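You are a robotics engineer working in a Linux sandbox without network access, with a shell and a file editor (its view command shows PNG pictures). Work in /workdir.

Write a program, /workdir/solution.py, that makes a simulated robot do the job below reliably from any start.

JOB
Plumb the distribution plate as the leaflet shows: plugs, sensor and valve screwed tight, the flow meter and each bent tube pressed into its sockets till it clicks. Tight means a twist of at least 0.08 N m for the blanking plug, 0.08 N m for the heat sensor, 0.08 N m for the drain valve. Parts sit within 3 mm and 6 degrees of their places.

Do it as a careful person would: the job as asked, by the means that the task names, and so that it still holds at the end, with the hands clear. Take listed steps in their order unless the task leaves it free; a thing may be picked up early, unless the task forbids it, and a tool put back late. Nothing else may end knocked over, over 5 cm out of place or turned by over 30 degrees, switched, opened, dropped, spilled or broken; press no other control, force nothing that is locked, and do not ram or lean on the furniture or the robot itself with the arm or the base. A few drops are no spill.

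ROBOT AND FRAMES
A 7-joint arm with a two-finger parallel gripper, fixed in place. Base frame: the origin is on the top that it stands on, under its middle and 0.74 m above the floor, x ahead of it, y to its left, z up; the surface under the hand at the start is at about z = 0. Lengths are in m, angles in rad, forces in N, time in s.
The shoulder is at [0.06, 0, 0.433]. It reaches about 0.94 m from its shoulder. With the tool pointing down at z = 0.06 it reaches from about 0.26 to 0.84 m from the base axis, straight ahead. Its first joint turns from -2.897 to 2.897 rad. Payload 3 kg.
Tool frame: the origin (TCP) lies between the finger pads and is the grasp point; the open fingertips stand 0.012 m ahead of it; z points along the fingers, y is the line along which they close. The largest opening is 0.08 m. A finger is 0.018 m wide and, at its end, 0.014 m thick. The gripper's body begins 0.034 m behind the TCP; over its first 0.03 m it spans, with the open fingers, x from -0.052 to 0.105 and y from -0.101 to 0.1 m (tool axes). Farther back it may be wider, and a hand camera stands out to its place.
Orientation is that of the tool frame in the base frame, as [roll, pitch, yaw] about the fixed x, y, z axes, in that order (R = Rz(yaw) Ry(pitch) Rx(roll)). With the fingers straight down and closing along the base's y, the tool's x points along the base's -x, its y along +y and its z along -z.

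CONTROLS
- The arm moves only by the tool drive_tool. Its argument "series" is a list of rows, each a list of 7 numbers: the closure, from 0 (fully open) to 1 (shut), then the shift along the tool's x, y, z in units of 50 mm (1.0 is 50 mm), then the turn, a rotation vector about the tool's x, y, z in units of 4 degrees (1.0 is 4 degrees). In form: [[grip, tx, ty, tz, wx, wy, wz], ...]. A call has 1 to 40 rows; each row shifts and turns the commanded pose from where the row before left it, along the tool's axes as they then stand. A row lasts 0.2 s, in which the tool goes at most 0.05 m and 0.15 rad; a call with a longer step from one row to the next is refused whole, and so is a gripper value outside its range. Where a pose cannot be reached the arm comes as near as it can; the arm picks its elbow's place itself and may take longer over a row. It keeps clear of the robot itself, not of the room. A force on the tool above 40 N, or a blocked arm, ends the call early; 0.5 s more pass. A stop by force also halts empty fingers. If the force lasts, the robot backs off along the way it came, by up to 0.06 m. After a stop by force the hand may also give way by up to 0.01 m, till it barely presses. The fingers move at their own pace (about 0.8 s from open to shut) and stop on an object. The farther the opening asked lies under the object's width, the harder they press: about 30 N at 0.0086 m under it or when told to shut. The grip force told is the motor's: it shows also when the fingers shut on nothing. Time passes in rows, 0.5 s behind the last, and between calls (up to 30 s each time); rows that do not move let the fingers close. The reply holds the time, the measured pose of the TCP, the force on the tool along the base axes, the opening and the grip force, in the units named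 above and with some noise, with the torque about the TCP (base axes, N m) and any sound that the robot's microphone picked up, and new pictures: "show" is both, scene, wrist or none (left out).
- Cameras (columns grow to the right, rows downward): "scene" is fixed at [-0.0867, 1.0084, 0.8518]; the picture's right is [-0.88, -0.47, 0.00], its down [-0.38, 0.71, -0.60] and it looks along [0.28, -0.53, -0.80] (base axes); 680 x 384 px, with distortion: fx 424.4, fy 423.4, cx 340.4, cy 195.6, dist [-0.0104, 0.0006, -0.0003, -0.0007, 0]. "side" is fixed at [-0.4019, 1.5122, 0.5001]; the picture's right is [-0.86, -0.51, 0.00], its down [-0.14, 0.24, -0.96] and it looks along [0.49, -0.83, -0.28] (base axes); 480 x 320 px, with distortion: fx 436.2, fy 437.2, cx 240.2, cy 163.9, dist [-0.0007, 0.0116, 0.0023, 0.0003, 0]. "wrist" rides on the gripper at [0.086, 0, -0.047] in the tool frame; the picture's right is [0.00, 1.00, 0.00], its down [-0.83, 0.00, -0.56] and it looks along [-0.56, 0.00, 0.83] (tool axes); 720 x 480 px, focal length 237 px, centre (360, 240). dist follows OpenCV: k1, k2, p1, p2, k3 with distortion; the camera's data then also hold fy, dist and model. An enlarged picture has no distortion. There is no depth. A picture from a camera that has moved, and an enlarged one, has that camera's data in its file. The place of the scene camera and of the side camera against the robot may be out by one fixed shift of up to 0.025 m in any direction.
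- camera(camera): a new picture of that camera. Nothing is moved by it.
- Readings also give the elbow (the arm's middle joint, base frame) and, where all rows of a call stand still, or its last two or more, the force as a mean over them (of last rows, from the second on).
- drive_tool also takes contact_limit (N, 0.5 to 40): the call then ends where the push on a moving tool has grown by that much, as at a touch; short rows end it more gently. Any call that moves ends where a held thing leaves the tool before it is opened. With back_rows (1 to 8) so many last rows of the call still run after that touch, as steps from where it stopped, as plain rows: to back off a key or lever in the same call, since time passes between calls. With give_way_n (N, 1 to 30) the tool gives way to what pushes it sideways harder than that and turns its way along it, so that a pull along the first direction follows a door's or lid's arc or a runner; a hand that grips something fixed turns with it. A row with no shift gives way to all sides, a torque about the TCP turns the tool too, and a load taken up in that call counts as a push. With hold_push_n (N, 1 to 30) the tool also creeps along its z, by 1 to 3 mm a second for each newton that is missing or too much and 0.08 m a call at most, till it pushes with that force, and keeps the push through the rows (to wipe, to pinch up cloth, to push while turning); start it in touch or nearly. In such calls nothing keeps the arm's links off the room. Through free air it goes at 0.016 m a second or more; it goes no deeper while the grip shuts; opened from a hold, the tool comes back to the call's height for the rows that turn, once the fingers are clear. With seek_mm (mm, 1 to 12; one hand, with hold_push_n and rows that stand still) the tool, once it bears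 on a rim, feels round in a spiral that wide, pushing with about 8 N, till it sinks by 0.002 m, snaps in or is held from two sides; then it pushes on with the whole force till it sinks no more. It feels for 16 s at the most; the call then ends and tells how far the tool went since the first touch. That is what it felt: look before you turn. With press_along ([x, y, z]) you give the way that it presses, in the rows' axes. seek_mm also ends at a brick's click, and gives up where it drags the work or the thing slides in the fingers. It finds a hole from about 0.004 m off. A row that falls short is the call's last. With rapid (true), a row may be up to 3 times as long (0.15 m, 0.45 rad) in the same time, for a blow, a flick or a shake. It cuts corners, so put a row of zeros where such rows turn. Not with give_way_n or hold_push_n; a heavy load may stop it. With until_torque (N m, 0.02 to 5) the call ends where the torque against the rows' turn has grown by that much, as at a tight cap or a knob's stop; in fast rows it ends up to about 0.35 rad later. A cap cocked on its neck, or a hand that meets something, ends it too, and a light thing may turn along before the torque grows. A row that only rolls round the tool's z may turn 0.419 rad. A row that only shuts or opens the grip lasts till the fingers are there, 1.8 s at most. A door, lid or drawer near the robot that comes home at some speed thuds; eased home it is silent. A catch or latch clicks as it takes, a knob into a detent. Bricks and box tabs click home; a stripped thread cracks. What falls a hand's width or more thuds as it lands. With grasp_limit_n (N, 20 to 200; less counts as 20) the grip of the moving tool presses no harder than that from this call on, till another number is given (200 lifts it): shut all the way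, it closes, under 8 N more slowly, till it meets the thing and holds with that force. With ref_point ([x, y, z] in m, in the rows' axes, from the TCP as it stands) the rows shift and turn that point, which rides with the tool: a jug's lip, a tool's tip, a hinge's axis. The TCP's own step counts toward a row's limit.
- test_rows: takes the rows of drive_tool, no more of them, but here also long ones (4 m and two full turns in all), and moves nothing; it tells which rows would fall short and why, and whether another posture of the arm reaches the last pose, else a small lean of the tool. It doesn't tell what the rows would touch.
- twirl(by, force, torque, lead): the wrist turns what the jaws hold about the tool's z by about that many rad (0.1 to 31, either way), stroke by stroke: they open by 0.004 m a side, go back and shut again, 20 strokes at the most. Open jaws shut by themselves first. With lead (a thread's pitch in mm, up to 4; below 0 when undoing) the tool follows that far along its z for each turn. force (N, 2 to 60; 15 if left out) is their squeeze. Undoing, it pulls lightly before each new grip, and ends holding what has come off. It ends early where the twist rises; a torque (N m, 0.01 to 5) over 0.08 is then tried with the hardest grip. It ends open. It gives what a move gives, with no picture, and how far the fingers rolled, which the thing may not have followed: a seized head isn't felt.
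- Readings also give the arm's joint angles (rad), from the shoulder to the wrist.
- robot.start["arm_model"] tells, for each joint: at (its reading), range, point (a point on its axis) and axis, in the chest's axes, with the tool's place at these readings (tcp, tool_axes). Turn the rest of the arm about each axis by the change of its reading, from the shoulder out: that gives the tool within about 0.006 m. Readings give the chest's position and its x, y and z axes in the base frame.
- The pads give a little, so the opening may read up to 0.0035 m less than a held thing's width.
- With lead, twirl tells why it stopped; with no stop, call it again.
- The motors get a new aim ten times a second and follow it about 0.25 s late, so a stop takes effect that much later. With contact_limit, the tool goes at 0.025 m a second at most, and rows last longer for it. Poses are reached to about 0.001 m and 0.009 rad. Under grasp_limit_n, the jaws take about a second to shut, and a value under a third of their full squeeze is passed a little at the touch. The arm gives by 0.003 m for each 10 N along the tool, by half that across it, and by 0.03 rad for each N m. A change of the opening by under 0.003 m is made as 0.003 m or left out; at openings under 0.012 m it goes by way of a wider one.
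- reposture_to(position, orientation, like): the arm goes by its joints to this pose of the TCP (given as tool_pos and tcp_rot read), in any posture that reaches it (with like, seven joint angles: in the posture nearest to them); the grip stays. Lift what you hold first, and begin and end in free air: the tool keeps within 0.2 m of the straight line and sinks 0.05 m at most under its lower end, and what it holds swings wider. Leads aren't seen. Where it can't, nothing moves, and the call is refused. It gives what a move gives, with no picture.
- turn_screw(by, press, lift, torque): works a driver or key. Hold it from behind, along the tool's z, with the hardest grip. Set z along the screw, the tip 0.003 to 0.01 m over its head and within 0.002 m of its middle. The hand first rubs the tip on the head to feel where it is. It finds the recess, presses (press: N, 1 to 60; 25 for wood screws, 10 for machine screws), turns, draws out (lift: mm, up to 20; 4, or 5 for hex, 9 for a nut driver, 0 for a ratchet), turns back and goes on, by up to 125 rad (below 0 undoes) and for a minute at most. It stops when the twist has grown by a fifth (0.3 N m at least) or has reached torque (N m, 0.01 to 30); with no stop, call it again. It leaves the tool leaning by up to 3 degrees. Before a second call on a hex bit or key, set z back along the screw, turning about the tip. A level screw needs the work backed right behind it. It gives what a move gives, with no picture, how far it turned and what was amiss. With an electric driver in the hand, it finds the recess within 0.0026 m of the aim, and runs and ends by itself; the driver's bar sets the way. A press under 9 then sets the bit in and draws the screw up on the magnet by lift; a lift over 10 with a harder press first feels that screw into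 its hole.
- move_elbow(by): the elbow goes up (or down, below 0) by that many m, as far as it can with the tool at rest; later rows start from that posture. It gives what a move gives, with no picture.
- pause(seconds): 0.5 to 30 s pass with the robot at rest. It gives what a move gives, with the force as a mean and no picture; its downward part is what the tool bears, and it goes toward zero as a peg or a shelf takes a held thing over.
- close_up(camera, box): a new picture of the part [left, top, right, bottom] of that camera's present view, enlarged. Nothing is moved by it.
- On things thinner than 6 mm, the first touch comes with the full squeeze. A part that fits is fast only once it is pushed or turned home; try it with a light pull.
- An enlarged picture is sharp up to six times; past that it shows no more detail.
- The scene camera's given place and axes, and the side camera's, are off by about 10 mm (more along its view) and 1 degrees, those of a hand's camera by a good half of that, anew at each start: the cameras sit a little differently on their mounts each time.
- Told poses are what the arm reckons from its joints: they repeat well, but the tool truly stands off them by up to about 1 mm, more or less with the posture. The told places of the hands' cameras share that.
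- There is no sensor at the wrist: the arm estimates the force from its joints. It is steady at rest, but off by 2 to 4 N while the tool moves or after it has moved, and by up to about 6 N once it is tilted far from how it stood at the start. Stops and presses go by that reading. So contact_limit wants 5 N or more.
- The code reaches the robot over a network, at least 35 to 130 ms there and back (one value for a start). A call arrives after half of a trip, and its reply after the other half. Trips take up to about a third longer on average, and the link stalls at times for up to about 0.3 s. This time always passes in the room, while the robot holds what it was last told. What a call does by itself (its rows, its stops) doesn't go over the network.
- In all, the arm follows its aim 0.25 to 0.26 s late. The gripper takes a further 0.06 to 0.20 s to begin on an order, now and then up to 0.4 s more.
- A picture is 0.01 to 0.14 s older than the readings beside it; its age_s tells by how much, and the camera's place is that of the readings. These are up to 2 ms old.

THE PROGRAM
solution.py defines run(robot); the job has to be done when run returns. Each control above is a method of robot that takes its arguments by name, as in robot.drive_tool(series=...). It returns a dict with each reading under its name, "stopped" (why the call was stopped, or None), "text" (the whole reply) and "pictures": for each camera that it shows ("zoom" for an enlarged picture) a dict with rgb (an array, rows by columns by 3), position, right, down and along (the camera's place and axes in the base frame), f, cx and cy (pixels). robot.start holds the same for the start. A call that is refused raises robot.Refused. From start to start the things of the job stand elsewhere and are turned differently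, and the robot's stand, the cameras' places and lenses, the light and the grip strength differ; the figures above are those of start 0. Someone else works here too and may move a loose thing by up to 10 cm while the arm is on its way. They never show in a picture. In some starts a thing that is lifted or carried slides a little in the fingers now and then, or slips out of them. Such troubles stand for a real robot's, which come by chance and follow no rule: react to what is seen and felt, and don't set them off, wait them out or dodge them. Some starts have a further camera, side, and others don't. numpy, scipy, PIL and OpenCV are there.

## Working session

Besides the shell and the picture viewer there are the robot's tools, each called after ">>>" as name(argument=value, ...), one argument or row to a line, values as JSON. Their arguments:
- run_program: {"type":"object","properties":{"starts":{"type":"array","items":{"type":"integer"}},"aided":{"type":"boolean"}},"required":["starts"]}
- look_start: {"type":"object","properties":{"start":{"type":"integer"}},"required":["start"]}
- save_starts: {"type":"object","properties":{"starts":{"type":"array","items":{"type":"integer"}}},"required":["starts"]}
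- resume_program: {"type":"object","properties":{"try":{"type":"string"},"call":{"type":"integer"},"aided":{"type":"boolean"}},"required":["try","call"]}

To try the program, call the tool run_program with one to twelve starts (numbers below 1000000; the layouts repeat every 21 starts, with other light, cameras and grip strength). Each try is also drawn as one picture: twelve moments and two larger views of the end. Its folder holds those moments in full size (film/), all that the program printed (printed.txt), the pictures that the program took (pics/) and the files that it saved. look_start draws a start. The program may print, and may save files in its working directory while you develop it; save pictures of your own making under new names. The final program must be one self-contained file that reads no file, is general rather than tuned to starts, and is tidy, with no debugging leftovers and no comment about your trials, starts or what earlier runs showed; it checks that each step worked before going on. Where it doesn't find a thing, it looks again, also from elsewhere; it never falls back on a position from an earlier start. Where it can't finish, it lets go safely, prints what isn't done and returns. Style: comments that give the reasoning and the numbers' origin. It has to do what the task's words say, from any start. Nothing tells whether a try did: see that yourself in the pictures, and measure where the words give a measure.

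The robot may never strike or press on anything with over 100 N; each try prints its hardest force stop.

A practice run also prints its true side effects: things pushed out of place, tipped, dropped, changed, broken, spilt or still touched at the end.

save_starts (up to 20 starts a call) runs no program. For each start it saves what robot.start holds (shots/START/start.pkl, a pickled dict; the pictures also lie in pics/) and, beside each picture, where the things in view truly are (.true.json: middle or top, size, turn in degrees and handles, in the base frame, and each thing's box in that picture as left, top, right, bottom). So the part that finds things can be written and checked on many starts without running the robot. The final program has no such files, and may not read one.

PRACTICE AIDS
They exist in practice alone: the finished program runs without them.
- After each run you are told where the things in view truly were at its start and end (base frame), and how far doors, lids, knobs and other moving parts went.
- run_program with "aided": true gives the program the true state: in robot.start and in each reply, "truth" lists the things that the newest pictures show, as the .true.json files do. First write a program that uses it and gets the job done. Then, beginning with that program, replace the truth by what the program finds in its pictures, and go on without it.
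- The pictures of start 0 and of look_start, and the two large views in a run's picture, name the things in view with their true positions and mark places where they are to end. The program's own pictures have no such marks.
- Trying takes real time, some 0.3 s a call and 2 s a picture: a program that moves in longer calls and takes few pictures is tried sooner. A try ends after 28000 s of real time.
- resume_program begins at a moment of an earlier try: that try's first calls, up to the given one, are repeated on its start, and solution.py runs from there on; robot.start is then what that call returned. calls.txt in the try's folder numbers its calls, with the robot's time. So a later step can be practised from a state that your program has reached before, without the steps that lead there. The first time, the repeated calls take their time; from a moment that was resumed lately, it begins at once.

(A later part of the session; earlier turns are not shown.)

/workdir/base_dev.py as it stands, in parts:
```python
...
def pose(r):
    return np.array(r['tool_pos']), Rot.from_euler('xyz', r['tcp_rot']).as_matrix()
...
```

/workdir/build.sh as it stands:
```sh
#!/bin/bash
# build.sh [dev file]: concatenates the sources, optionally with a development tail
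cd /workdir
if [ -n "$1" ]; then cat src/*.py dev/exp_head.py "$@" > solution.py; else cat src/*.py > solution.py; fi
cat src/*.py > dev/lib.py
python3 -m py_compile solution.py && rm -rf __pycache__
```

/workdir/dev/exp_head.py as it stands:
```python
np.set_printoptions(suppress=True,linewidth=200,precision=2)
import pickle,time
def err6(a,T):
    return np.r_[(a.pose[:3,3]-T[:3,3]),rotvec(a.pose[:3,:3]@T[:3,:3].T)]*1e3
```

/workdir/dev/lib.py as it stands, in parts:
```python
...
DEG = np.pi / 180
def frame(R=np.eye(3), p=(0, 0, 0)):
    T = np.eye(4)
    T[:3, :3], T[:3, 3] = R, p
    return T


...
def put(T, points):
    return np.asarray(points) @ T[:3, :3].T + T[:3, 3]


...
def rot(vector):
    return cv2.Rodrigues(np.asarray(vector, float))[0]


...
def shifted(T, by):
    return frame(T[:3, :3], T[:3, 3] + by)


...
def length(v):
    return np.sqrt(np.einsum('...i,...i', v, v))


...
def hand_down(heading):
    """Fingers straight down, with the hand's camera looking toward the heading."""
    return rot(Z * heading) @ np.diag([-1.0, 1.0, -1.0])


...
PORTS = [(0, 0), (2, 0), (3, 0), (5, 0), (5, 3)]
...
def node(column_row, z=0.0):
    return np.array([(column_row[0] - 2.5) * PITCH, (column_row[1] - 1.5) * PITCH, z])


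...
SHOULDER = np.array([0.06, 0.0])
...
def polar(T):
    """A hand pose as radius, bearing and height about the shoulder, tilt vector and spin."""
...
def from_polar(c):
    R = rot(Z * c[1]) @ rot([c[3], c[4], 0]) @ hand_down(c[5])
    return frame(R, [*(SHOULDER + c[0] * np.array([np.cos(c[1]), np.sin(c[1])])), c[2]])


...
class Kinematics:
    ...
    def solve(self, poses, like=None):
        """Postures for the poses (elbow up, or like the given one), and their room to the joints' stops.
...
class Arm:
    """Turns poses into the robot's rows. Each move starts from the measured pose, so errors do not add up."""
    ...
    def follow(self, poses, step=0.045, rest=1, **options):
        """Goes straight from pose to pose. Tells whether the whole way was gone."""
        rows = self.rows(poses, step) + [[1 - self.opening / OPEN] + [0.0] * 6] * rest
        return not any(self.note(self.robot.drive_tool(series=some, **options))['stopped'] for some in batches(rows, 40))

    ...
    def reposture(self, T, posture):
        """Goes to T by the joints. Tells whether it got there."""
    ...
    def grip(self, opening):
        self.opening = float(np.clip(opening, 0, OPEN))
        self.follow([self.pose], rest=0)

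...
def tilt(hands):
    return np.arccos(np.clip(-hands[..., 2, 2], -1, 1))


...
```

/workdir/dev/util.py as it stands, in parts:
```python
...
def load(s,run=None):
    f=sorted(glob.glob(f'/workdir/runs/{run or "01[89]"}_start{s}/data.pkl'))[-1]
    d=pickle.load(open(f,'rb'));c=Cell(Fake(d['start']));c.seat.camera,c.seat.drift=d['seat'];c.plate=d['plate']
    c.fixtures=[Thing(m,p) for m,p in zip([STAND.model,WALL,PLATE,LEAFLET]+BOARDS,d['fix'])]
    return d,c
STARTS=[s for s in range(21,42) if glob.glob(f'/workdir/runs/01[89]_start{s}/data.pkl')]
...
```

View /workdir/start0/pics/000_scene.png

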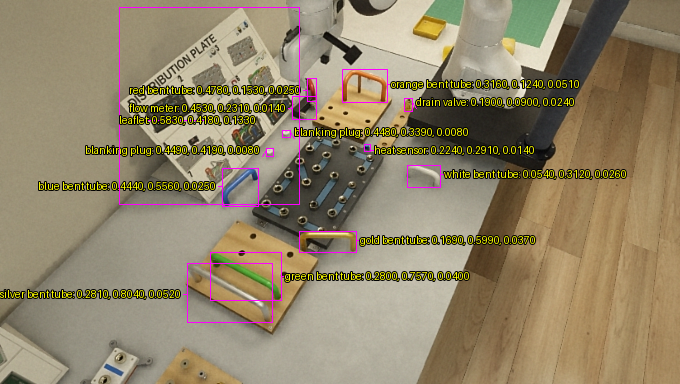

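```bash
cd /workdir; cat dev/e4.py dev/e5.py dev/e6.py; cat dev/f3.py dev/f4.py; ls runs | tail -30; du -sh runs
```

```text
def run(robot):
    a=Arm(robot)
    def inhand(name,box=[360-75,255,360+75,355]):
        out.append((name,pack(snap(robot,a,box),a)))
    def tr(name):
        r=robot.camera(camera='wrist')
        print('   truth',[(t['centre'],t['yaw'],t['tilt'],t['foot_top_z']) for t in r['truth'] if t['name']==name])
    for name,xy,top,gz,port,spin in (('blanking plug',(.451,.322),.016,.021,(5,3),0),('heat sensor',(.449,.27),.029,.021,(2,0),0),('drain valve',(.226,.284),.038,.027,(5,0),0)):
        a.grip(0.035)
        G=hd([*xy,gz],spin)
        a.reposture(shifted(G,Z*0.15))
        a.follow([shifted(G,Z*0.03)],rest=2)
        a.follow([G],step=0.01,rest=2); say(a,'down')
        a.grip(0); say(a,'shut'); inhand('shut')
        a.follow([shifted(G,Z*0.13)],rest=2); say(a,'up')
        P=hd(put(plate,node(port,PORT_TOP))+Z*(gz+0.006))
        a.reposture(shifted(P,Z*0.1));inhand('up')
        a.follow([shifted(P,Z*0.02)],step=0.02);a.follow([P],step=0.005,rest=3); say(a,'over'); print(err6(a,P)); inhand('over')
        for k in range(9):
            a.follow([shifted(P,-Z*0.0015*(k+1))],rest=3); say(a,'step')
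            if a.force[2]>8: break
        inhand('touch'); tr(name)
        for k in range(8):
            r=a.note(robot.twirl(by=3.2,lead=1.0,torque=0.15),anew=True); say(a,'tw %.2f %d'%(r['fingers rolled'],r['strokes'])); tr(name)
            if k==0: inhand('twirl')
            if r['stopped']: break
        inhand('twirl2')
        a.opening=0.03
        a.follow([shifted(a.aim,Z*0.1)])
    pickle.dump(dict(out=out,mount=mount,plate=plate),open('data.pkl','wb'))
def run(robot):
    a=Arm(robot)
    def inhand(name,box=[360-180,160,360+180,400]):
        out.append((name,pack(snap(robot,a,box),a)))
    def tr(name):
        r=robot.camera(camera='wrist')
        print('   truth',[(t['centre'],t['yaw'],t['tilt'],t['foot_top_z']) for t in r['truth'] if t['name']==name])
    def across(p,ang,spin=0):
        # tool x along ang
        b=np.arctan2(p[1],p[0]-.06)+spin
        return frame(hand_down(b+wrap(2*(ang-b))/2),p)
    def mid(A,B,z): return put(plate,(node(A,z)+node(B,z))/2)
    def ang(A,B): d=put(plate,node(A))-put(plate,node(B)); return np.arctan2(d[1],d[0])
    for name,xy,yaw,z0,gz,A,B,op in (('flow meter',(.439,.130),166*DEG,0.001,.040,(3,3),(4,3),.05),('red bent tube',(.31,.25),0,.004,.042,(0,3),(1,3),.035),('green bent tube',(.2805,.757),0,.004,.064,(0,1),(3,2),.035),('silver bent tube',(.281,.804),0,.004,.086,(2,3),(5,1),.035)):
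        a.grip(op)
        G=across([*xy,z0+gz],yaw)
        a.follow([shifted(a.aim,Z*max(0,0.25-a.aim[2,3]))])
        a.reposture(shifted(G,Z*0.17))
        a.follow([shifted(G,Z*0.03)],rest=2)
        a.follow([G],step=0.01,rest=2); say(a,'down')
        a.grip(0); say(a,'shut')
        a.follow([shifted(G,Z*0.03)],step=0.01,rest=2); say(a,'out')
        a.follow([shifted(G,Z*0.15)],rest=2); say(a,'up'); inhand('up')
        P=across(mid(A,B,SOCKET_TOP)+Z*(gz+0.004),ang(A,B))
        a.reposture(shifted(P,Z*0.1))
        a.follow([shifted(P,Z*0.02)],step=0.02);a.follow([P],step=0.005,rest=3); say(a,'over'); print(err6(a,P)); inhand('over');tr(name)
        for k in range(18):
            a.follow([shifted(P,-Z*0.002*(k+1))],rest=2); print('  ',k,a.pose[:3,3]*1e3,a.force,a.reply['stopped'],[l for l in a.reply['text'].split('\n') if 'click' in l or 'sound' in l or 'heard' in l])
            if a.force[2]>28 or a.reply['stopped']: break
        print(a.reply.keys())
        inhand('touch'); tr(name)
        a.follow([shifted(a.pose,Z*0.002)],rest=2); say(a,'pull')
        a.follow([shifted(a.aim,Z*0.002)],rest=2); say(a,'pull')
        a.grip(op); inhand('open');tr(name)
        a.follow([shifted(a.aim,Z*0.1)])
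    pickle.dump(dict(out=out,mount=mount,plate=plate),open('data.pkl','wb'))
def run(robot):
    a=Arm(robot)
    port=np.array([0.19,0.23,0.062])
    b=np.arctan2(.23,.13)
    T=frame(hand_down(b+0.8),[.3,.3,.25]);go(a,[T])
    for by in (0.5,1.0,1.4,2.0,3.0,6.0):
        go(a,[T]);a.grip(0.01);s0=polar(a.pose)[5];t=a.reply['t']
        r=a.note(robot.twirl(by=by,lead=1.3,torque=0.15));print(by,'spin',round(polar(a.pose)[5]-s0,2),r['strokes'],r['fingers rolled'],r['stopped'],round(r['t']-t,1),a.pose[2,3])
    print(r['text'])
    for p in port,np.array([.3,.02,.062]),np.array([.3,.1,.062]),np.array([.268,.008,.02]):
      b=np.arctan2(p[1],p[0]-.06)
      for z in 0,.05,.14:
        o=''
        for spin in np.arange(-2,3.6,.3):
            G=frame(hand_down(b+spin),p+Z*z);path=arc(a.pose,shifted(G,Z*.15))+[G]
            tx=robot.test_rows(series=a.rows(path,.12,.5))['text']
            n=len(a.rows(path,.12,.5))
            o+='x' if 'fall short' in tx else '.'
            if 'fall short' in tx and z==0 and abs(spin-.1)<.01 or abs(spin-3.1)<.01 and z==0: print('     ',n,tx[:330])
        q,room=a.joints.solve([G]);print(p,z,o,room)
import os;os.environ['OMP_NUM_THREADS']=os.environ['OPENBLAS_NUM_THREADS']='1'
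from util import *
ORDER=sorted(KINDS,key=lambda k:['green','red','orange','blue','gold','black','white','silver','steel'].index(k.colour)+10*(k.screwed))
def one(s):
    d,c=load(s);V=[unpack(p,c.seat) for p in d['pics']];t0=time.time();o=[]
    bars=find_bars(V,c.plate,REGION,sorted({k.radius for k in KINDS}));res={}
    for k in ORDER:
        n=3 if k is PLUG else 1
        R=find_kind(k,n,bars[k.radius],V,c.things())
        R=R[:n+2]
        E=[error(k,r[1],d['truth']) for r in R];res[k.name]=[(r[0],r[1],e) for r,e in zip(R,E)]
        for r,e in list(zip(R,E))[:n]:
            if e[0]<15: c.loose.append(Thing(k,r[1]))
        good=all(e[0]<6 and e[1]<12 for e in E[:n]) and R[n-1][0]>.5 and (len(R)==n or R[n][0]<.48)
        if not good: o.append(k.name.split()[k.screwed]+' '+' '.join('%.2f'%r[0]+('(%d,%d)'%e if e[0]<30 else '') for r,e in zip(R,E)))
    pickle.dump(res,open(f'surv{s}.pkl','wb'))
    return '%d %ds | '%(s,time.time()-t0)+' | '.join(o)
for r in pmap(one,list(map(int,sys.argv[1:])) or STARTS): print(r,flush=True)
import os;os.environ['OMP_NUM_THREADS']=os.environ['OPENBLAS_NUM_THREADS']='1'
from util import *
from collections import defaultdict
names=sys.argv[1].split(',')
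def one(s):
    d,c=load(s);o=[];sv=pickle.load(open(f'surv{s}.pkl','rb'));out=[]
    others=[Thing(k,T) for k in KINDS for sc,T,e in sv[k.name][:3 if k is PLUG else 1] if e[0]<8 and e[1]<15]
    for t,ps in d['close']:
        k=kind_of(t)
        if not any(n in k.name for n in names): continue
        W=[unpack(p,c.seat) for p in ps];V=[w.halved() for w in W];t0=time.time()
        x,y,_=put(inv(c.plate),t['centre']);r=length(k.shape.high-k.middle)+.03
        known=c.fixtures+[p for p in others if p.model is not k or length(put(p.pose,k.middle)-t['centre'])>.015]
        R=find_kind(k,1,find_bars(V,c.plate,((x-r,x+r),(y-r,y+r)),[k.radius])[k.radius],V,known,np.arange(-2,3)*15*DEG)
        if R and os.environ.get('FINE'): R=[judge(k,R[0][1],W,known)]
        e=error(k,R[0][1],[t]) if R else (99,0);out.append((s,k.name,R[0][0] if R else 0,e,time.time()-t0,t['tilt'],R[0][1] if R else None,t))
    return out
A=[r for o in pmap(one,list(map(int,sys.argv[2:])) or STARTS) for r in o]
pickle.dump(A,open('close_'+sys.argv[1][:8]+'.pkl','wb'))
for k in KINDS:
    R=[r for r in A if r[1]==k.name]
    if R: print('%-14s'%k.name,'t %.1f'%np.mean([r[4] for r in R]),'score',np.percentile([r[2] for r in R],[0,20,50]),'err',np.percentile([r[3][0] for r in R],[50,80]),'z',np.percentile([r[6][2,3]*1e3-r[7]['foot_top_z'][0]*1e3 for r in R if r[5]==0],[20,50,80]),'|',*['%d:%.2f(%d,%d;%d)'%(r[0],r[2],*r[3],r[5]) for r in R if r[2]<.5 or r[3][0]>(5 if "tube" in k.name else 3) or r[3][1]>6])
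013_start1
014_start1
015_start1
016_start0
016_start6
017_start6
018_start21
018_start22
018_start23
018_start24
018_start25
018_start26
018_start27
018_start28
018_start29
018_start30
018_start31
019_start29
019_start32
019_start33
019_start34
019_start35
019_start36
019_start37
019_start38
019_start39
019_start40
019_start41
020_start25
021_start25
1.7G	runs
```

```bash
cd /workdir; cat runs/021_start25/printed.txt | cut -c1-400; cat dev/q8.py; python3 - <<'E'
import pickle
d=pickle.load(open('/workdir/runs/018_start25/data.pkl','rb'))
print(d['start']['arm_model']); print(d['truth'][:3]); print(d['start']['text'][:1500])
E
```

```text
0.5 spin 0.0 0 0.0 the jaws are shut, and hold nothing 2.3 0.2502
1.0 spin 0.0 0 0.0 the jaws are shut, and hold nothing 2.3 0.2502
1.4 spin 0.0 0 0.0 the jaws are shut, and hold nothing 2.5 0.2497
2.0 spin 0.0 0 0.0 the jaws are shut, and hold nothing 2.3 0.2499
3.0 spin -0.0 0 0.0 the jaws are shut, and hold nothing 2.1 0.2501
6.0 spin 0.0 0 0.0 the jaws are shut, and hold nothing 2.4 0.25
t: 28.7
tool_pos: [0.2996, 0.2994, 0.25]
tcp_rot: [-3.14, 0.004, -1.288]
ft_force: [-2.1, 0.1, 1.7]
mean force: [-2.03, 0.1, 1.72]
ft_torque: [-0.08, -0.38, -0.09]
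grip_width: 0.0
gripper_force: 18.9
joint angles: [0.967, -0.127, -0.075, 2.78, -0.017, 0.485, -0.946]
elbow: [0.089, 0.031, 0.757]
chest position: [-0.0, 0.0001, 0.433]
chest axes: [[1.0, 0.0, 0.0], [0.0, 1.0, 0.0], [0.0, 0.0, 1.0]]
fingers rolled: 0.0
strokes: 0
stopped: the jaws are shut, and hold nothing
      4 would fall short: row 2 (row 2: the arm would meet the robot's body; short by 0.007 m and 0.035 rad; another posture of the arm reaches the last pose)
      8 would fall short: row 6, 7, 8 (row 6: joint 4, 7 at its end (1 is at the shoulder); short by 0.01 m and 0.14 rad; another posture of the arm reaches the last pose)
[0.19 0.23 0.06] 0 xxxxxxxxxxxxxxxxxxx [0.09]
[0.19 0.23 0.06] 0.05 xxxxxxxxxxxxxxxxxxx [-1.]
[0.19 0.23 0.06] 0.14 xxxxxxxxxxxxxxxxxxx [-1.]
      8 would fall short: row 6, 7 (row 6: joint 4 at its end (1 is at the shoulder); short by 0.033 m and 0.209 rad; another posture of the arm reaches the last pose)
      5 would fall short: row 3, 4, 5 (row 3: joint 4, 7 at its end (1 is at the shoulder); short by 0.037 m and 0.175 rad; another posture of the arm reaches the last pose)
[0.3  0.02 0.06] 0 xxxxxxxxxxxxxxxxxxx [0.04]
[0.3  0.02 0.06] 0.05 xxxxxxxxxxxxxxxxxxx [-1.]
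[0.3  0.02 0.06] 0.14 xxxxxxxxxxxxxxxxxxx [-1.]
      6 would fall short: row 4 (row 4: the arm would meet the robot's body; short by 0.007 m and 0.052 rad; another posture of the arm reaches the last pose)
      8 would fall short: row 6, 7, 8 (row 6: joint 4, 7 at its end (1 is at the shoulder); short by 0.016 m and 0.122 rad; another posture of the arm reaches the last pose)
[0.3  0.1  0.06] 0 xxxxxxxxxxxxxxxxxxx [0.08]
[0.3  0.1  0.06] 0.05 xxxxxxxxxxxxxxxxxxx [-1.]
[0.3  0.1  0.06] 0.14 xxxxxxxxxxxxxxxxxxx [-1.]
      8 would fall short: row 5, 6, 7 (row 5: joint 4 at its end (1 is at the shoulder); short by 0.028 m and 0.175 rad; another posture of the arm reaches the last pose)
      5 would fall short: row 3, 4, 5 (row 3: joint 4 at its end (1 is at the shoulder); short by 0.073 m and 0.332 rad; another posture of the arm reaches the last pose)
[0.27 0.01 0.02] 0 xxxxxxxxxxxxxxxxxxx [-1.]
[0.27 0.01 0.02] 0.05 xxxxxxxxxxxxxxxxxxx [-1.]
[0.27 0.01 0.02] 0.14 xxxxxxxxxxxxxxxxxxx [-1.]
from util import *
d,c=load(25);K=c.arm.joints
rs=np.arange(.16,.36,.005)
for z in .02,.05,.062,.08,.1,.12,.15,.2,.25,.3:
    o=[]
    for like in None,[0.5,.6,-.5,2.8,.5,-.3,-.8],[1,.9,-1,2.8,1.0,0.1,-.8],[1.3,1.2,-1.4,2.8,1.3,0.5,-.8]:
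        H=np.array([frame(hand_down(.8),[.06+r,0,z]) for r in rs]);q,room=K.solve(H,None if like is None else np.array(like))
        i=np.argmax(room>0.005);j=np.argmax(room>.05);o.append('%.3f/%.3f'%(rs[i],rs[j])+(str(q[i]) if like is None or like[0]==1.3 else ''))
    print(z,*o)
print(d['start']['arm_model'])
{'at': [1.03149, 0.0651, 0.0007, 2.31919, -0.00017, 0.7559, 1.03149], 'range': [[-2.86234, 2.86234], [-1.72788, 1.72788], [-2.86234, 2.86234], [0.10472, 3.03687], [-2.86234, 2.86234], [-0.57596, 3.12414], [-3.64774, 2.07694]], 'point': [[0.06, 0.0, 0.0], [0.06, 0.0, 0.0], [0.0706, 0.0176, 0.3154], [0.1128, 0.0883, 0.31], [0.2788, 0.3662, 0.0876], [0.2788, 0.3662, 0.0876], [0.324, 0.4419, -0.0192]], 'axis': [[0.0, 0.0, 1.0], [-0.8581, 0.5135, 0.0], [0.0334, 0.0558, 0.9979], [-0.8584, 0.5129, 0.0], [0.3523, 0.5898, -0.7266], [-0.8585, 0.5128, 0.0], [0.0008, 0.0013, -1.0]], 'slides': [False, False, False, False, False, False, False], 'tcp': [0.3241, 0.4421, -0.1192], 'tool_axes': [[-1.0, -0.0009, -0.0008], [-0.0009, 1.0, 0.0013], [0.0008, 0.0013, -1.0]]}
[{'name': 'blanking plug', 'centre': [0.406, 0.299, 0.008], 'size': [0.019, 0.019, 0.016], 'yaw': 88.0, 'tilt': 0, 'foot_top_z': [0.0, 0.016]}, {'name': 'blanking plug', 'centre': [0.085, 0.408, 0.008], 'size': [0.019, 0.019, 0.016], 'yaw': 18.0, 'tilt': 0, 'foot_top_z': [0.0, 0.016]}, {'name': 'blanking plug', 'centre': [0.443, 0.149, 0.008], 'size': [0.019, 0.019, 0.016], 'yaw': -84.0, 'tilt': 0, 'foot_top_z': [0.0, 0.016]}]
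t: 0.0
tool_pos: [0.3241, 0.4421, 0.3136]
tcp_rot: [3.14, 0.0, -3.142]
ft_force: [0.0, 0.0, 0.0]
ft_torque: [0.0, 0.0, 0.0]
grip_width: 0.0802
gripper_force: 0.0
joint angles: [1.031, 0.065, 0.0, 2.32, 0.0, 0.756, 1.031]
elbow: [0.113, 0.088, 0.7429]
chest position: [-0.0, 0.0001, 0.433]
chest axes: [[1.0, 0.0, 0.0], [0.0, 1.0, 0.0], [0.0, 0.0, 1.0]]
```

```bash
cd /workdir; cat > dev/q9.py <<'E'
from util import *
for s in STARTS:
    d,c=load(s)
    o=[]
    for n in PORTS+[(5,1),(4,0)]:
        p=put(c.plate,node(n));o.append(length(p[:2]-SHOULDER))
    print(s,np.array(o)*1000,put(c.plate,node((5,0)))*1000, np.arctan2(c.plate[1,0],c.plate[0,0])/DEG)
E
cd dev; python3 q9.py; cd ..; cat > dev/e7.py <<'E'
def run(robot):
    a=Arm(robot)
    def st(n): print(n,'r %.3f z %.3f'%(polar(a.pose)[0],a.pose[2,3]),'tilt %.1f'%(tilt(a.pose)/DEG),a.posture,a.reply['stopped'],round(a.reply['t'],1))
    def eased(T,want=.12):
        c=polar(T);ax=rot(Z*c[1])@Y
        H=np.array([frame(rot(ax*t*DEG)@T[:3,:3],T[:3,3]) for t in np.arange(0,40,2)])
        q,room=a.joints.solve(H);return H[np.argmax(room>want)]
    a.grip(0.028)
    port=np.array(PORT)
    b=np.arctan2(port[1],port[0]-.06)
    for spin in np.arange(-1.8,3.5,.5):
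        G=frame(hand_down(b+spin),port+Z*0.062)
        top=eased(shifted(G,Z*.16));q,room=a.joints.solve([top])
        ok=a.reposture(top,q[0]);
        path=[eased(shifted(G,Z*z)) for z in np.arange(.14,.01,-.02)]+[G]
        rows=a.rows(path);tx=robot.test_rows(series=rows)['text']
        path2=[shifted(G,Z*z) for z in (.06,.03,0)];tx2=robot.test_rows(series=a.rows(path[:4]+path2))['text']
        print('spin %.1f'%spin,ok,[int(tilt(T)/DEG+.5) for T in [top]+path],len(rows),tx[:200],'\n    V:',tx2[:200])
E
python3 - <<'E'
import sys;sys.path.insert(0,'/workdir/dev')
from util import *
d,c=load(25);p=put(c.plate,node((5,0)));p[2]=0
open('/workdir/dev/e7.py','a').write('\nPORT=%r\n'%p.round(4).tolist())
E
./build.sh dev/e7.py
```

```text
21 [595.63 498.71 450.76 356.55 435.8  378.23 403.31] [194.7  330.13   0.13] -90.06688455452306
22 [595.34 498.42 450.46 356.24 435.46 377.9  403.  ] [193.95 330.09   0.32] -89.98258026358276
23 [559.07 463.64 416.73 325.67 417.36 351.81 370.62] [371.18  96.06   0.12] -135.00685446494714
24 [595.12 498.23 450.29 356.13 435.58 377.88 402.86] [194.13 329.9    0.4 ] -89.90583882870264
25 [498.73 403.39 356.67 266.84 366.42 295.33 310.98] [194.88 230.24   0.08] -89.92353468726257
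26 [555.72 463.41 418.59 333.37 438.34 364.88 375.07] [ 330.11 -195.39    0.07] 179.9200736572838
27 [595.82 498.92 450.98 356.8  436.14 378.52 403.54] [194.59 330.44   0.71] -89.97771484979775
28 [463.26 370.35 325.48 241.84 356.22 276.2  282.33] [300.6   24.38   0.53] -134.95505015790346
29 [558.41 462.99 416.09 325.07 416.88 351.25 370.  ] [370.86  95.05  -0.05] -135.10689604399903
30 [595.64 498.77 450.84 356.71 436.25 378.5  403.42] [195.07 330.15   0.03] -89.97237060217782
31 [555.56 463.25 418.41 333.19 438.16 364.7  374.89] [ 330.29 -194.84   -0.07] -179.99164104759987
32 [497.93 400.57 352.45 258.35 346.18 281.86 304.93] [299.95  95.77   0.01] -134.99140680682655
33 [510.71 416.32 370.22 282.06 384.29 311.87 325.29] [335.45  60.68   0.55] -134.94824684702613
35 [555.53 463.2  418.36 333.12 438.04 364.61 374.83] [ 330.24 -194.77    0.01] 179.98612543447484
36 [555.66 463.36 418.55 333.36 438.38 364.89 375.04] [ 330.34 -195.05    0.02] -179.97670679864692
37 [555.69 463.38 418.56 333.35 438.34 364.87 375.04] [ 329.84 -195.72   -0.02] 179.85816284701184
38 [555.62 463.31 418.47 333.25 438.21 364.76 374.95] [ 330.33 -194.89    0.03] -179.99521214788845
39 [595.93 499.06 451.14 357.01 436.53 378.8  403.72] [195.01 330.5   -0.24] -89.94275756878224
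40 [595.03 498.14 450.2  356.04 435.49 377.79 402.77] [194.81 329.53  -0.23] -90.03197513807315
41 [558.37 463.02 416.16 325.27 417.43 351.59 370.13] [371.03  95.19   0.01] -134.89205562058257
```

>>> run_program(
  starts=[25],
)

```text
start 25: the program ran to its end; ended at 20 s after 34 calls; force stops 0; side effects: none; picture: runs/022_start25/film.png
truly, at the start (base frame, m): blanking plug middle [0.406, 0.299, 0.008], turned 88.0 degrees; blanking plug middle [0.085, 0.408, 0.008], turned 18.0 degrees; blanking plug middle [0.443, 0.149, 0.008], turned -84.0 degrees; heat sensor middle [0.458, 0.113, 0.014], turned 0.0 degrees; drain valve middle [0.19, -0.01, 0.024], turned 90.0 degrees; flow meter middle [0.427, 0.374, 0.021], turned 153.0 degrees; red bent tube middle [0.126, 0.297, 0.025], turned -72.0 degrees; white bent tube middle [0.403, 0.23, 0.026], turned -174.0 degrees; blue bent tube middle [0.259, 0.517, 0.028], turned -88.0 degrees; gold bent tube middle [0.272, 0.609, 0.041], turned -27.0 degrees; green bent tube middle [0.281, 0.657, 0.04], turned -18.0 degrees; orange bent tube middle [0.316, 0.024, 0.051], turned -90.0 degrees; silver bent tube middle [0.281, 0.704, 0.052], turned 34.0 degrees; leaflet middle [0.581, 0.366, 0.133], turned -90.0 degrees
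truly, at the end (base frame, m): blanking plug middle [0.406, 0.299, 0.008], turned 88.0 degrees; blanking plug middle [0.085, 0.408, 0.008], turned 18.0 degrees; blanking plug middle [0.443, 0.149, 0.008], turned -84.0 degrees; heat sensor middle [0.458, 0.113, 0.014], turned 0.0 degrees; drain valve middle [0.19, -0.01, 0.024], turned 90.0 degrees; flow meter middle [0.427, 0.374, 0.021], turned 153.0 degrees; red bent tube middle [0.126, 0.297, 0.025], turned -72.0 degrees; white bent tube middle [0.403, 0.23, 0.026], turned -174.0 degrees; blue bent tube middle [0.259, 0.517, 0.028], turned -88.0 degrees; gold bent tube middle [0.272, 0.609, 0.041], turned -27.0 degrees; green bent tube middle [0.281, 0.657, 0.04], turned -18.0 degrees; orange bent tube middle [0.316, 0.024, 0.051], turned -90.0 degrees; silver bent tube middle [0.281, 0.704, 0.052], turned 34.0 degrees; leaflet middle [0.581, 0.366, 0.133], turned -90.0 degrees
w 9: the arm would meet the robot's body; short by 0.006 m and 0.052 rad; no clear posture reaches the last pose from here; it does with the tool turned by [-0.192, 0.175, 0 
    V: would fall short: row 9 (row 9: the arm would meet the robot's body; short by 0.009 m and 0.0 rad; no clear posture reaches the last pose from here; it does with the tool turned by [-0.192, 0.175, 0.0
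spin -1.3 True [20, 20, 20, 20, 18, 16, 14, 10, 0] 9 every row is in reach 
    V: every row is in reach
spin -0.8 True [20, 20, 20, 20, 18, 16, 14, 10, 0] 9 every row is in reach 
    V: every row is in reach
spin -0.3 True [20, 20, 20, 20, 18, 16, 14, 10, 0] 9 every row is in reach 
    V: every row is in reach
spin 0.2 True [20, 20, 20, 20, 18, 16, 14, 10, 0] 9 every row is in reach 
    V: every row is in reach
spin 0.7 True [20, 20, 20, 20, 18, 16, 14, 10, 0] 9 would fall short: row 9 (row 9: the arm would meet the robot's body; short by 0.006 m and 0.052 rad; no clear posture reaches the last pose from here; it does with the tool turned by [-0.209, 0.157, 0 
    V: would fall short: row 9 (row 9: the arm would meet the robot's body; short by 0.009 m and 0.0 rad; no clear posture reaches the last pose from here; it does with the tool turned by [-0.209, 0.157, 0.0
spin 1.2 True [20, 20, 20, 20, 18, 16, 14, 10, 0] 9 would fall short: row 9 (row 9: the arm would meet the robot's body; short by 0.006 m and 0.052 rad; no clear posture reaches the last pose from here; it does with the tool turned by [-0.157, 0.209, 0 
    V: would fall short: row 9 (row 9: the arm would meet the robot's body; short by 0.009 m and 0.0 rad; no clear posture reaches the last pose from here; it does with the tool turned by [-0.157, 0.209, 0.0
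spin 1.7 True [20, 20, 20, 20, 18, 16, 14, 10, 0] 9 would fall short: row 9 (row 9: the arm would meet the robot's body; short by 0.004 m and 0.035 rad; no clear posture reaches the last pose from here; it does with the tool turned by [-0.244, -0.105,  
    V: would fall short: row 9 (row 9: the arm would meet the robot's body; short by 0.007 m and 0.0 rad; no clear posture reaches the last pose from here; it does with the tool turned by [-0.244, -0.105, 0.
spin 2.2 True [20, 20, 20, 20, 18, 16, 14, 10, 0] 9 every row is in reach 
    V: every row is in reach
spin 2.7 True [20, 20, 20, 20, 18, 16, 14, 10, 0] 9 every row is in reach 
    V: every row is in reach
spin 3.2 True [20, 20, 20, 20, 18, 16, 14, 10, 0] 9 every row is in reach 
    V: every row is in reach
```

```bash
cd /workdir; cat > dev/e7.py <<'E'
def run(robot):
    a=Arm(robot)
    def st(n): print(n,'r %.3f z %.3f'%(polar(a.pose)[0],a.pose[2,3]),'tilt %.1f'%(tilt(a.pose)/DEG),a.posture,np.array(a.reply['elbow']),a.reply['stopped'],round(a.reply['t'],1))
    a.grip(0.028)
    def at(r,b,z,spin): return from_polar([r,b,z,0,0,spin])
    for b in (0.1,-0.9):
      for spin in (-1.5,0,1.5,3.0):
        top=at(.36,b,.25,spin);q,room=a.joints.solve([top]);a.reposture(top,q[0])
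        o=''
        for z in .25,.2,.15,.1,.06,.02:
            rs=np.arange(.34,.139,-.01);path=[at(.36,b,z,spin)]+[at(r,b,z,spin) for r in rs]
            rows=a.rows(path,.12,.5);tx=robot.test_rows(series=rows)['text']
            import re
            m=re.search(r'\(row (\d+): ([^;]*)',tx)
            o+=' | z%.2f '%z+('%.2f %s'%(rs[int(m[1])-1-(len(rows)-len(rs))]+.01,'body' if 'body' in m[2] else m[2][:10]) if m else 'all')
        print(b,spin,o)
    top=at(.36,.1,.25,0);q,room=a.joints.solve([top]);a.reposture(top,q[0])
    for r,z in (.3,.2),(.28,.2),(.26,.16),(.242,.14),(.242,.1),(.242,.062),(.242,.14),(.3,.2),(.36,.25),(.45,.25):
        a.follow([at(r,.1,z,0)],rest=2);st('%.3f %.3f'%(r,z))
E
./build.sh dev/e7.py
```

```text
(no output)
```

>>> run_program(
  starts=[25],
)

```text
start 25: the program ran to its end; ended at 50 s after 68 calls; force stops 2, the hardest at 42 N; side effects: none; picture: runs/023_start25/film.png
truly, at the start (base frame, m): blanking plug middle [0.406, 0.299, 0.008], turned 88.0 degrees; blanking plug middle [0.085, 0.408, 0.008], turned 18.0 degrees; blanking plug middle [0.443, 0.149, 0.008], turned -84.0 degrees; heat sensor middle [0.458, 0.113, 0.014], turned 0.0 degrees; drain valve middle [0.19, -0.01, 0.024], turned 90.0 degrees; flow meter middle [0.427, 0.374, 0.021], turned 153.0 degrees; red bent tube middle [0.126, 0.297, 0.025], turned -72.0 degrees; white bent tube middle [0.403, 0.23, 0.026], turned -174.0 degrees; blue bent tube middle [0.259, 0.517, 0.028], turned -88.0 degrees; gold bent tube middle [0.272, 0.609, 0.041], turned -27.0 degrees; green bent tube middle [0.281, 0.657, 0.04], turned -18.0 degrees; orange bent tube middle [0.316, 0.024, 0.051], turned -90.0 degrees; silver bent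 tube middle [0.281, 0.704, 0.052], turned 34.0 degrees; leaflet middle [0.581, 0.366, 0.133], turned -90.0 degrees
truly, at the end (base frame, m): blanking plug middle [0.406, 0.299, 0.008], turned 88.0 degrees; blanking plug middle [0.085, 0.408, 0.008], turned 18.0 degrees; blanking plug middle [0.443, 0.149, 0.008], turned -84.0 degrees; heat sensor middle [0.458, 0.113, 0.014], turned 0.0 degrees; drain valve middle [0.19, -0.01, 0.024], turned 90.0 degrees; flow meter middle [0.427, 0.374, 0.021], turned 153.0 degrees; red bent tube middle [0.126, 0.297, 0.025], turned -72.0 degrees; white bent tube middle [0.403, 0.23, 0.026], turned -174.0 degrees; blue bent tube middle [0.259, 0.517, 0.028], turned -88.0 degrees; gold bent tube middle [0.272, 0.609, 0.041], turned -27.0 degrees; green bent tube middle [0.281, 0.657, 0.04], turned -18.0 degrees; orange bent tube middle [0.316, 0.024, 0.051], turned -90.0 degrees; silver bent tube middle [0.281, 0.704, 0.052], turned 34.0 degrees; leaflet middle [0.581, 0.366, 0.133], turned -90.0 degrees
0.1 -1.5  | z0.25 0.26 joint 2, 4 | z0.20 0.26 joint 4 at | z0.15 0.21 body | z0.10 0.20 body | z0.06 0.20 body | z0.02 0.19 body
0.1 0  | z0.25 0.26 joint 4 at | z0.20 0.26 joint 4 at | z0.15 0.22 joint 4 at | z0.10 0.21 joint 4, 6 | z0.06 0.21 joint 4, 6 | z0.02 0.20 body
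0.1 1.5  | z0.25 0.26 joint 2, 4 | z0.20 0.26 joint 4 at | z0.15 0.22 joint 4 at | z0.10 0.22 joint 4, 6 | z0.06 0.21 joint 4, 6 | z0.02 0.20 body
0.1 3.0  | z0.25 0.28 body | z0.20 0.28 body | z0.15 0.26 joint 4, 7 | z0.10 0.16 body | z0.06 0.15 body | z0.02 0.15 body
-0.9 -1.5  | z0.25 0.26 joint 2, 4 | z0.20 0.26 joint 4 at | z0.15 0.22 joint 4 at | z0.10 0.20 body | z0.06 0.26 body | z0.02 0.26 body
-0.9 0  | z0.25 0.26 joint 4 at | z0.20 0.26 joint 4 at | z0.15 0.22 joint 4 at | z0.10 0.21 body | z0.06 0.21 joint 4, 6 | z0.02 0.27 body
-0.9 1.5  | z0.25 0.26 joint 4 at | z0.20 0.26 joint 4 at | z0.15 0.23 joint 4 at | z0.10 0.21 joint 4, 6 | z0.06 0.25 body | z0.02 0.26 body
-0.9 3.0  | z0.25 0.28 body | z0.20 0.28 body | z0.15 0.26 joint 4, 7 | z0.10 0.17 body | z0.06 0.18 body | z0.02 0.21 body
0.300 0.200 r 0.300 z 0.200 tilt 0.5 [-0.06 -0.15  0.2   3.04  0.15  0.25 -0.1 ] [0.09 0.01 0.76] None 36.5
0.280 0.200 r 0.280 z 0.199 tilt 0.3 [-0.97 -0.6   1.45  2.98  1.23  0.64 -0.8 ] [0.03 0.19 0.7 ] None 40.1
0.260 0.160 r 0.260 z 0.161 tilt 0.3 [-1.21 -0.49  1.78  2.98  1.46  0.48 -0.96] [0.08 0.18 0.7 ] None 41.3
0.242 0.140 r 0.242 z 0.140 tilt 0.4 [-1.35 -0.52  1.97  2.97  1.68  0.48 -1.12] [0.09 0.2  0.69] None 42.5
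0.242 0.100 r 0.242 z 0.107 tilt 0.5 [-1.49 -0.68  2.17  2.9   1.87  0.57 -1.22] [0.11 0.24 0.65] stopped in row 3: the force on the tool passed its limit at 40 N (the readings are from after the stop); the commanded pose is now the measured one 43.5
0.242 0.062 r 0.242 z 0.107 tilt 1.3 [-1.48 -0.69  2.18  2.9   1.88  0.56 -1.22] [0.11 0.24 0.65] stopped in row 2: the force on the tool passed its limit at 42 N (the readings are from after the stop); the commanded pose is now the measured one 44.3
0.242 0.140 r 0.242 z 0.140 tilt 0.2 [-1.35 -0.52  1.97  2.97  1.68  0.47 -1.11] [0.09 0.2  0.69] None 45.5
0.300 0.200 r 0.300 z 0.200 tilt 0.5 [-1.06 -0.55  1.49  2.93  1.17  0.61 -0.78] [0.05 0.18 0.71] None 46.8
0.360 0.250 r 0.360 z 0.250 tilt 0.2 [-1.1  -0.64  1.38  2.77  0.97  0.79 -0.68] [0.05 0.19 0.7 ] None 48.2
0.450 0.250 r 0.449 z 0.251 tilt 0.3 [-1.5  -0.59  1.68  2.5   0.9   0.79 -0.62] [0.13 0.19 0.69] None 49.5
```

```bash
cd /workdir; grep -rh "heard" runs/01[4-7]*/printed.txt | head -5 | cut -c1-250; grep -h "dict_keys" runs/01[4-7]*/printed.txt | head -2; grep -h "^tw\|tw " runs/016_start6/printed.txt runs/01[4-5]*/printed.txt | head -20 | cut -c1-220; tail -5 runs/023_start25/calls.txt | cut -c1-200; ls runs/023_start25
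```

```text
   11 [344.9 404.1  69.1] [-4.52 -8.16 19.68] None ['heard: snap']
   10 [345.  554.9  69.5] [-1.88 -3.07  9.79] None ['heard: snap']
dict_keys(['stopped', 'text', 't', 'tool_pos', 'tcp_rot', 'ft_force', 'mean force', 'ft_torque', 'grip_width', 'gripper_force', 'joint angles', 'elbow', "joints allow a turn about the tool's z of", 'chest position', 'chest axes', 'truth', 'pictures'])
dict_keys(['stopped', 'text', 't', 'tool_pos', 'tcp_rot', 'ft_force', 'mean force', 'ft_torque', 'grip_width', 'gripper_force', 'joint angles', 'elbow', "joints allow a turn about the tool's z of", 'chest position', 'chest axes', 'truth', 'pictures'])
tw 3.19 3 t 38.0 p [345.7 330.2  53.5] F [ 0.21  0.82 -0.54] T [-0.25  0.01 -0.03] w 28.4 gf 0.0 stop None {}
tw 3.19 3 t 55.7 p [345.5 329.7  53. ] F [-0.83  1.82  0.33] T [-0.18 -0.11 -0.05] w 28.4 gf 0.0 stop None {}
tw 3.19 3 t 73.6 p [345.3 329.5  52.6] F [ 0.01  1.98 -0.75] T [-0.22 -0.07  0.14] w 28.5 gf 0.0 stop None {}
tw 3.19 3 t 91.3 p [345.  329.2  52.2] F [ 0.91  1.84 -0.44] T [-0.18  0.    0.05] w 28.5 gf 0.0 stop None {}
tw 3.19 3 t 108.6 p [345.6 329.9  51.3] F [-0.76  1.03  0.59] T [-0.16 -0.01  0.  ] w 28.5 gf 0.0 stop None {}
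tw 2.51 4 t 132.6 p [344.9 329.3  50.6] F [-0.62  1.02 -0.38] T [-0.11 -0.13  0.07] w 28.5 gf 0.0 stop the twist at the wrist rose to the torque asked for {}
tw 3.19 3 t 171.5 p [194.8 479.5  52.9] F [ 1.15  2.01 -0.46] T [-0.22  0.    0.02] w 27.8 gf 0.0 stop None {}
tw 3.19 3 t 188.9 p [194.9 479.6  52.4] F [ 1.15  1.23 -0.02] T [-0.21  0.07  0.04] w 27.8 gf 0.0 stop None {}
tw 3.19 3 t 206.2 p [195.8 479.9  52.2] F [1.63 0.8  0.41] T [-0.08  0.1  -0.02] w 27.5 gf 0.0 stop None {}
tw 3.19 3 t 224.1 p [195.8 479.7  52.2] F [-2.11  0.95  1.51] T [-0.34 -0.28  0.07] w 26.5 gf 0.0 stop None {}
tw 3.19 3 t 241.8 p [196.2 480.4  51.8] F [-1.03  0.16 -0.68] T [-0.15 -0.2   0.01] w 26.5 gf 0.0 stop None {}
tw 3.19 3 t 259.4 p [195.8 480.   50.9] F [ 1.    0.76 -0.61] T [-0.08  0.03  0.02] w 26.5 gf 0.0 stop None {}
tw 0.87 2 t 274.1 p [196.6 479.7  51.1] F [ 1.18 -0.42 -0.44] T [-0.04  0.04  0.  ] w 26.5 gf 0.0 stop the twist at the wrist rose to the torque asked for {}
tw 3.19 3 t 307.5 p [195.2 329.3  68.3] F [ 1.17  1.54 -0.65] T [-0.06  0.22  0.04] w 31.9 gf 0.0 stop None {}
tw 3.19 3 t 325.2 p [195.  329.8  67.8] F [0.41 3.69 0.07] T [-0.42 -0.06 -0.03] w 31.9 gf 0.0 stop None {}
tw 3.19 3 t 343.1 p [194.8 329.2  67. ] F [ 1.35  2.81 -1.27] T [-0.28  0.03  0.04] w 31.9 gf 0.1 stop None {}
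tw 3.19 3 t 361.0 p [194.8 329.7  66.3] F [ 0.69  0.67 -0.46] T [-0.02  0.1  -0.04] w 31.9 gf 0.0 stop None {}
tw 3.19 3 t 378.9 p [195.8 330.   65.7] F [0.93 0.93 1.24] T [-0.12  0.12  0.02] w 31.9 gf 0.1 stop None {}
tw 3.19 3 t 397.4 p [195.6 329.9  65.3] F [ 1.1   1.49 -1.4 ] T [-0.17  0.18  0.06] w 31.5 gf 0.2 stop None {}
tw 0.04 2 t 409.0 p [195.6 329.8  65.2] F [ 0.09  0.05 -1.01] T [-0.07  0.02  0.08] w 31.5 gf 0.0 stop the twist at the wrist rose to the torque asked for {}
64 44.3 s drive_tool
65 45.5 s drive_tool
66 46.8 s drive_tool
67 48.2 s drive_tool
68 49.5 s drive_tool
calls.txt
film
film.png
pics
printed.txt
solution.py
```

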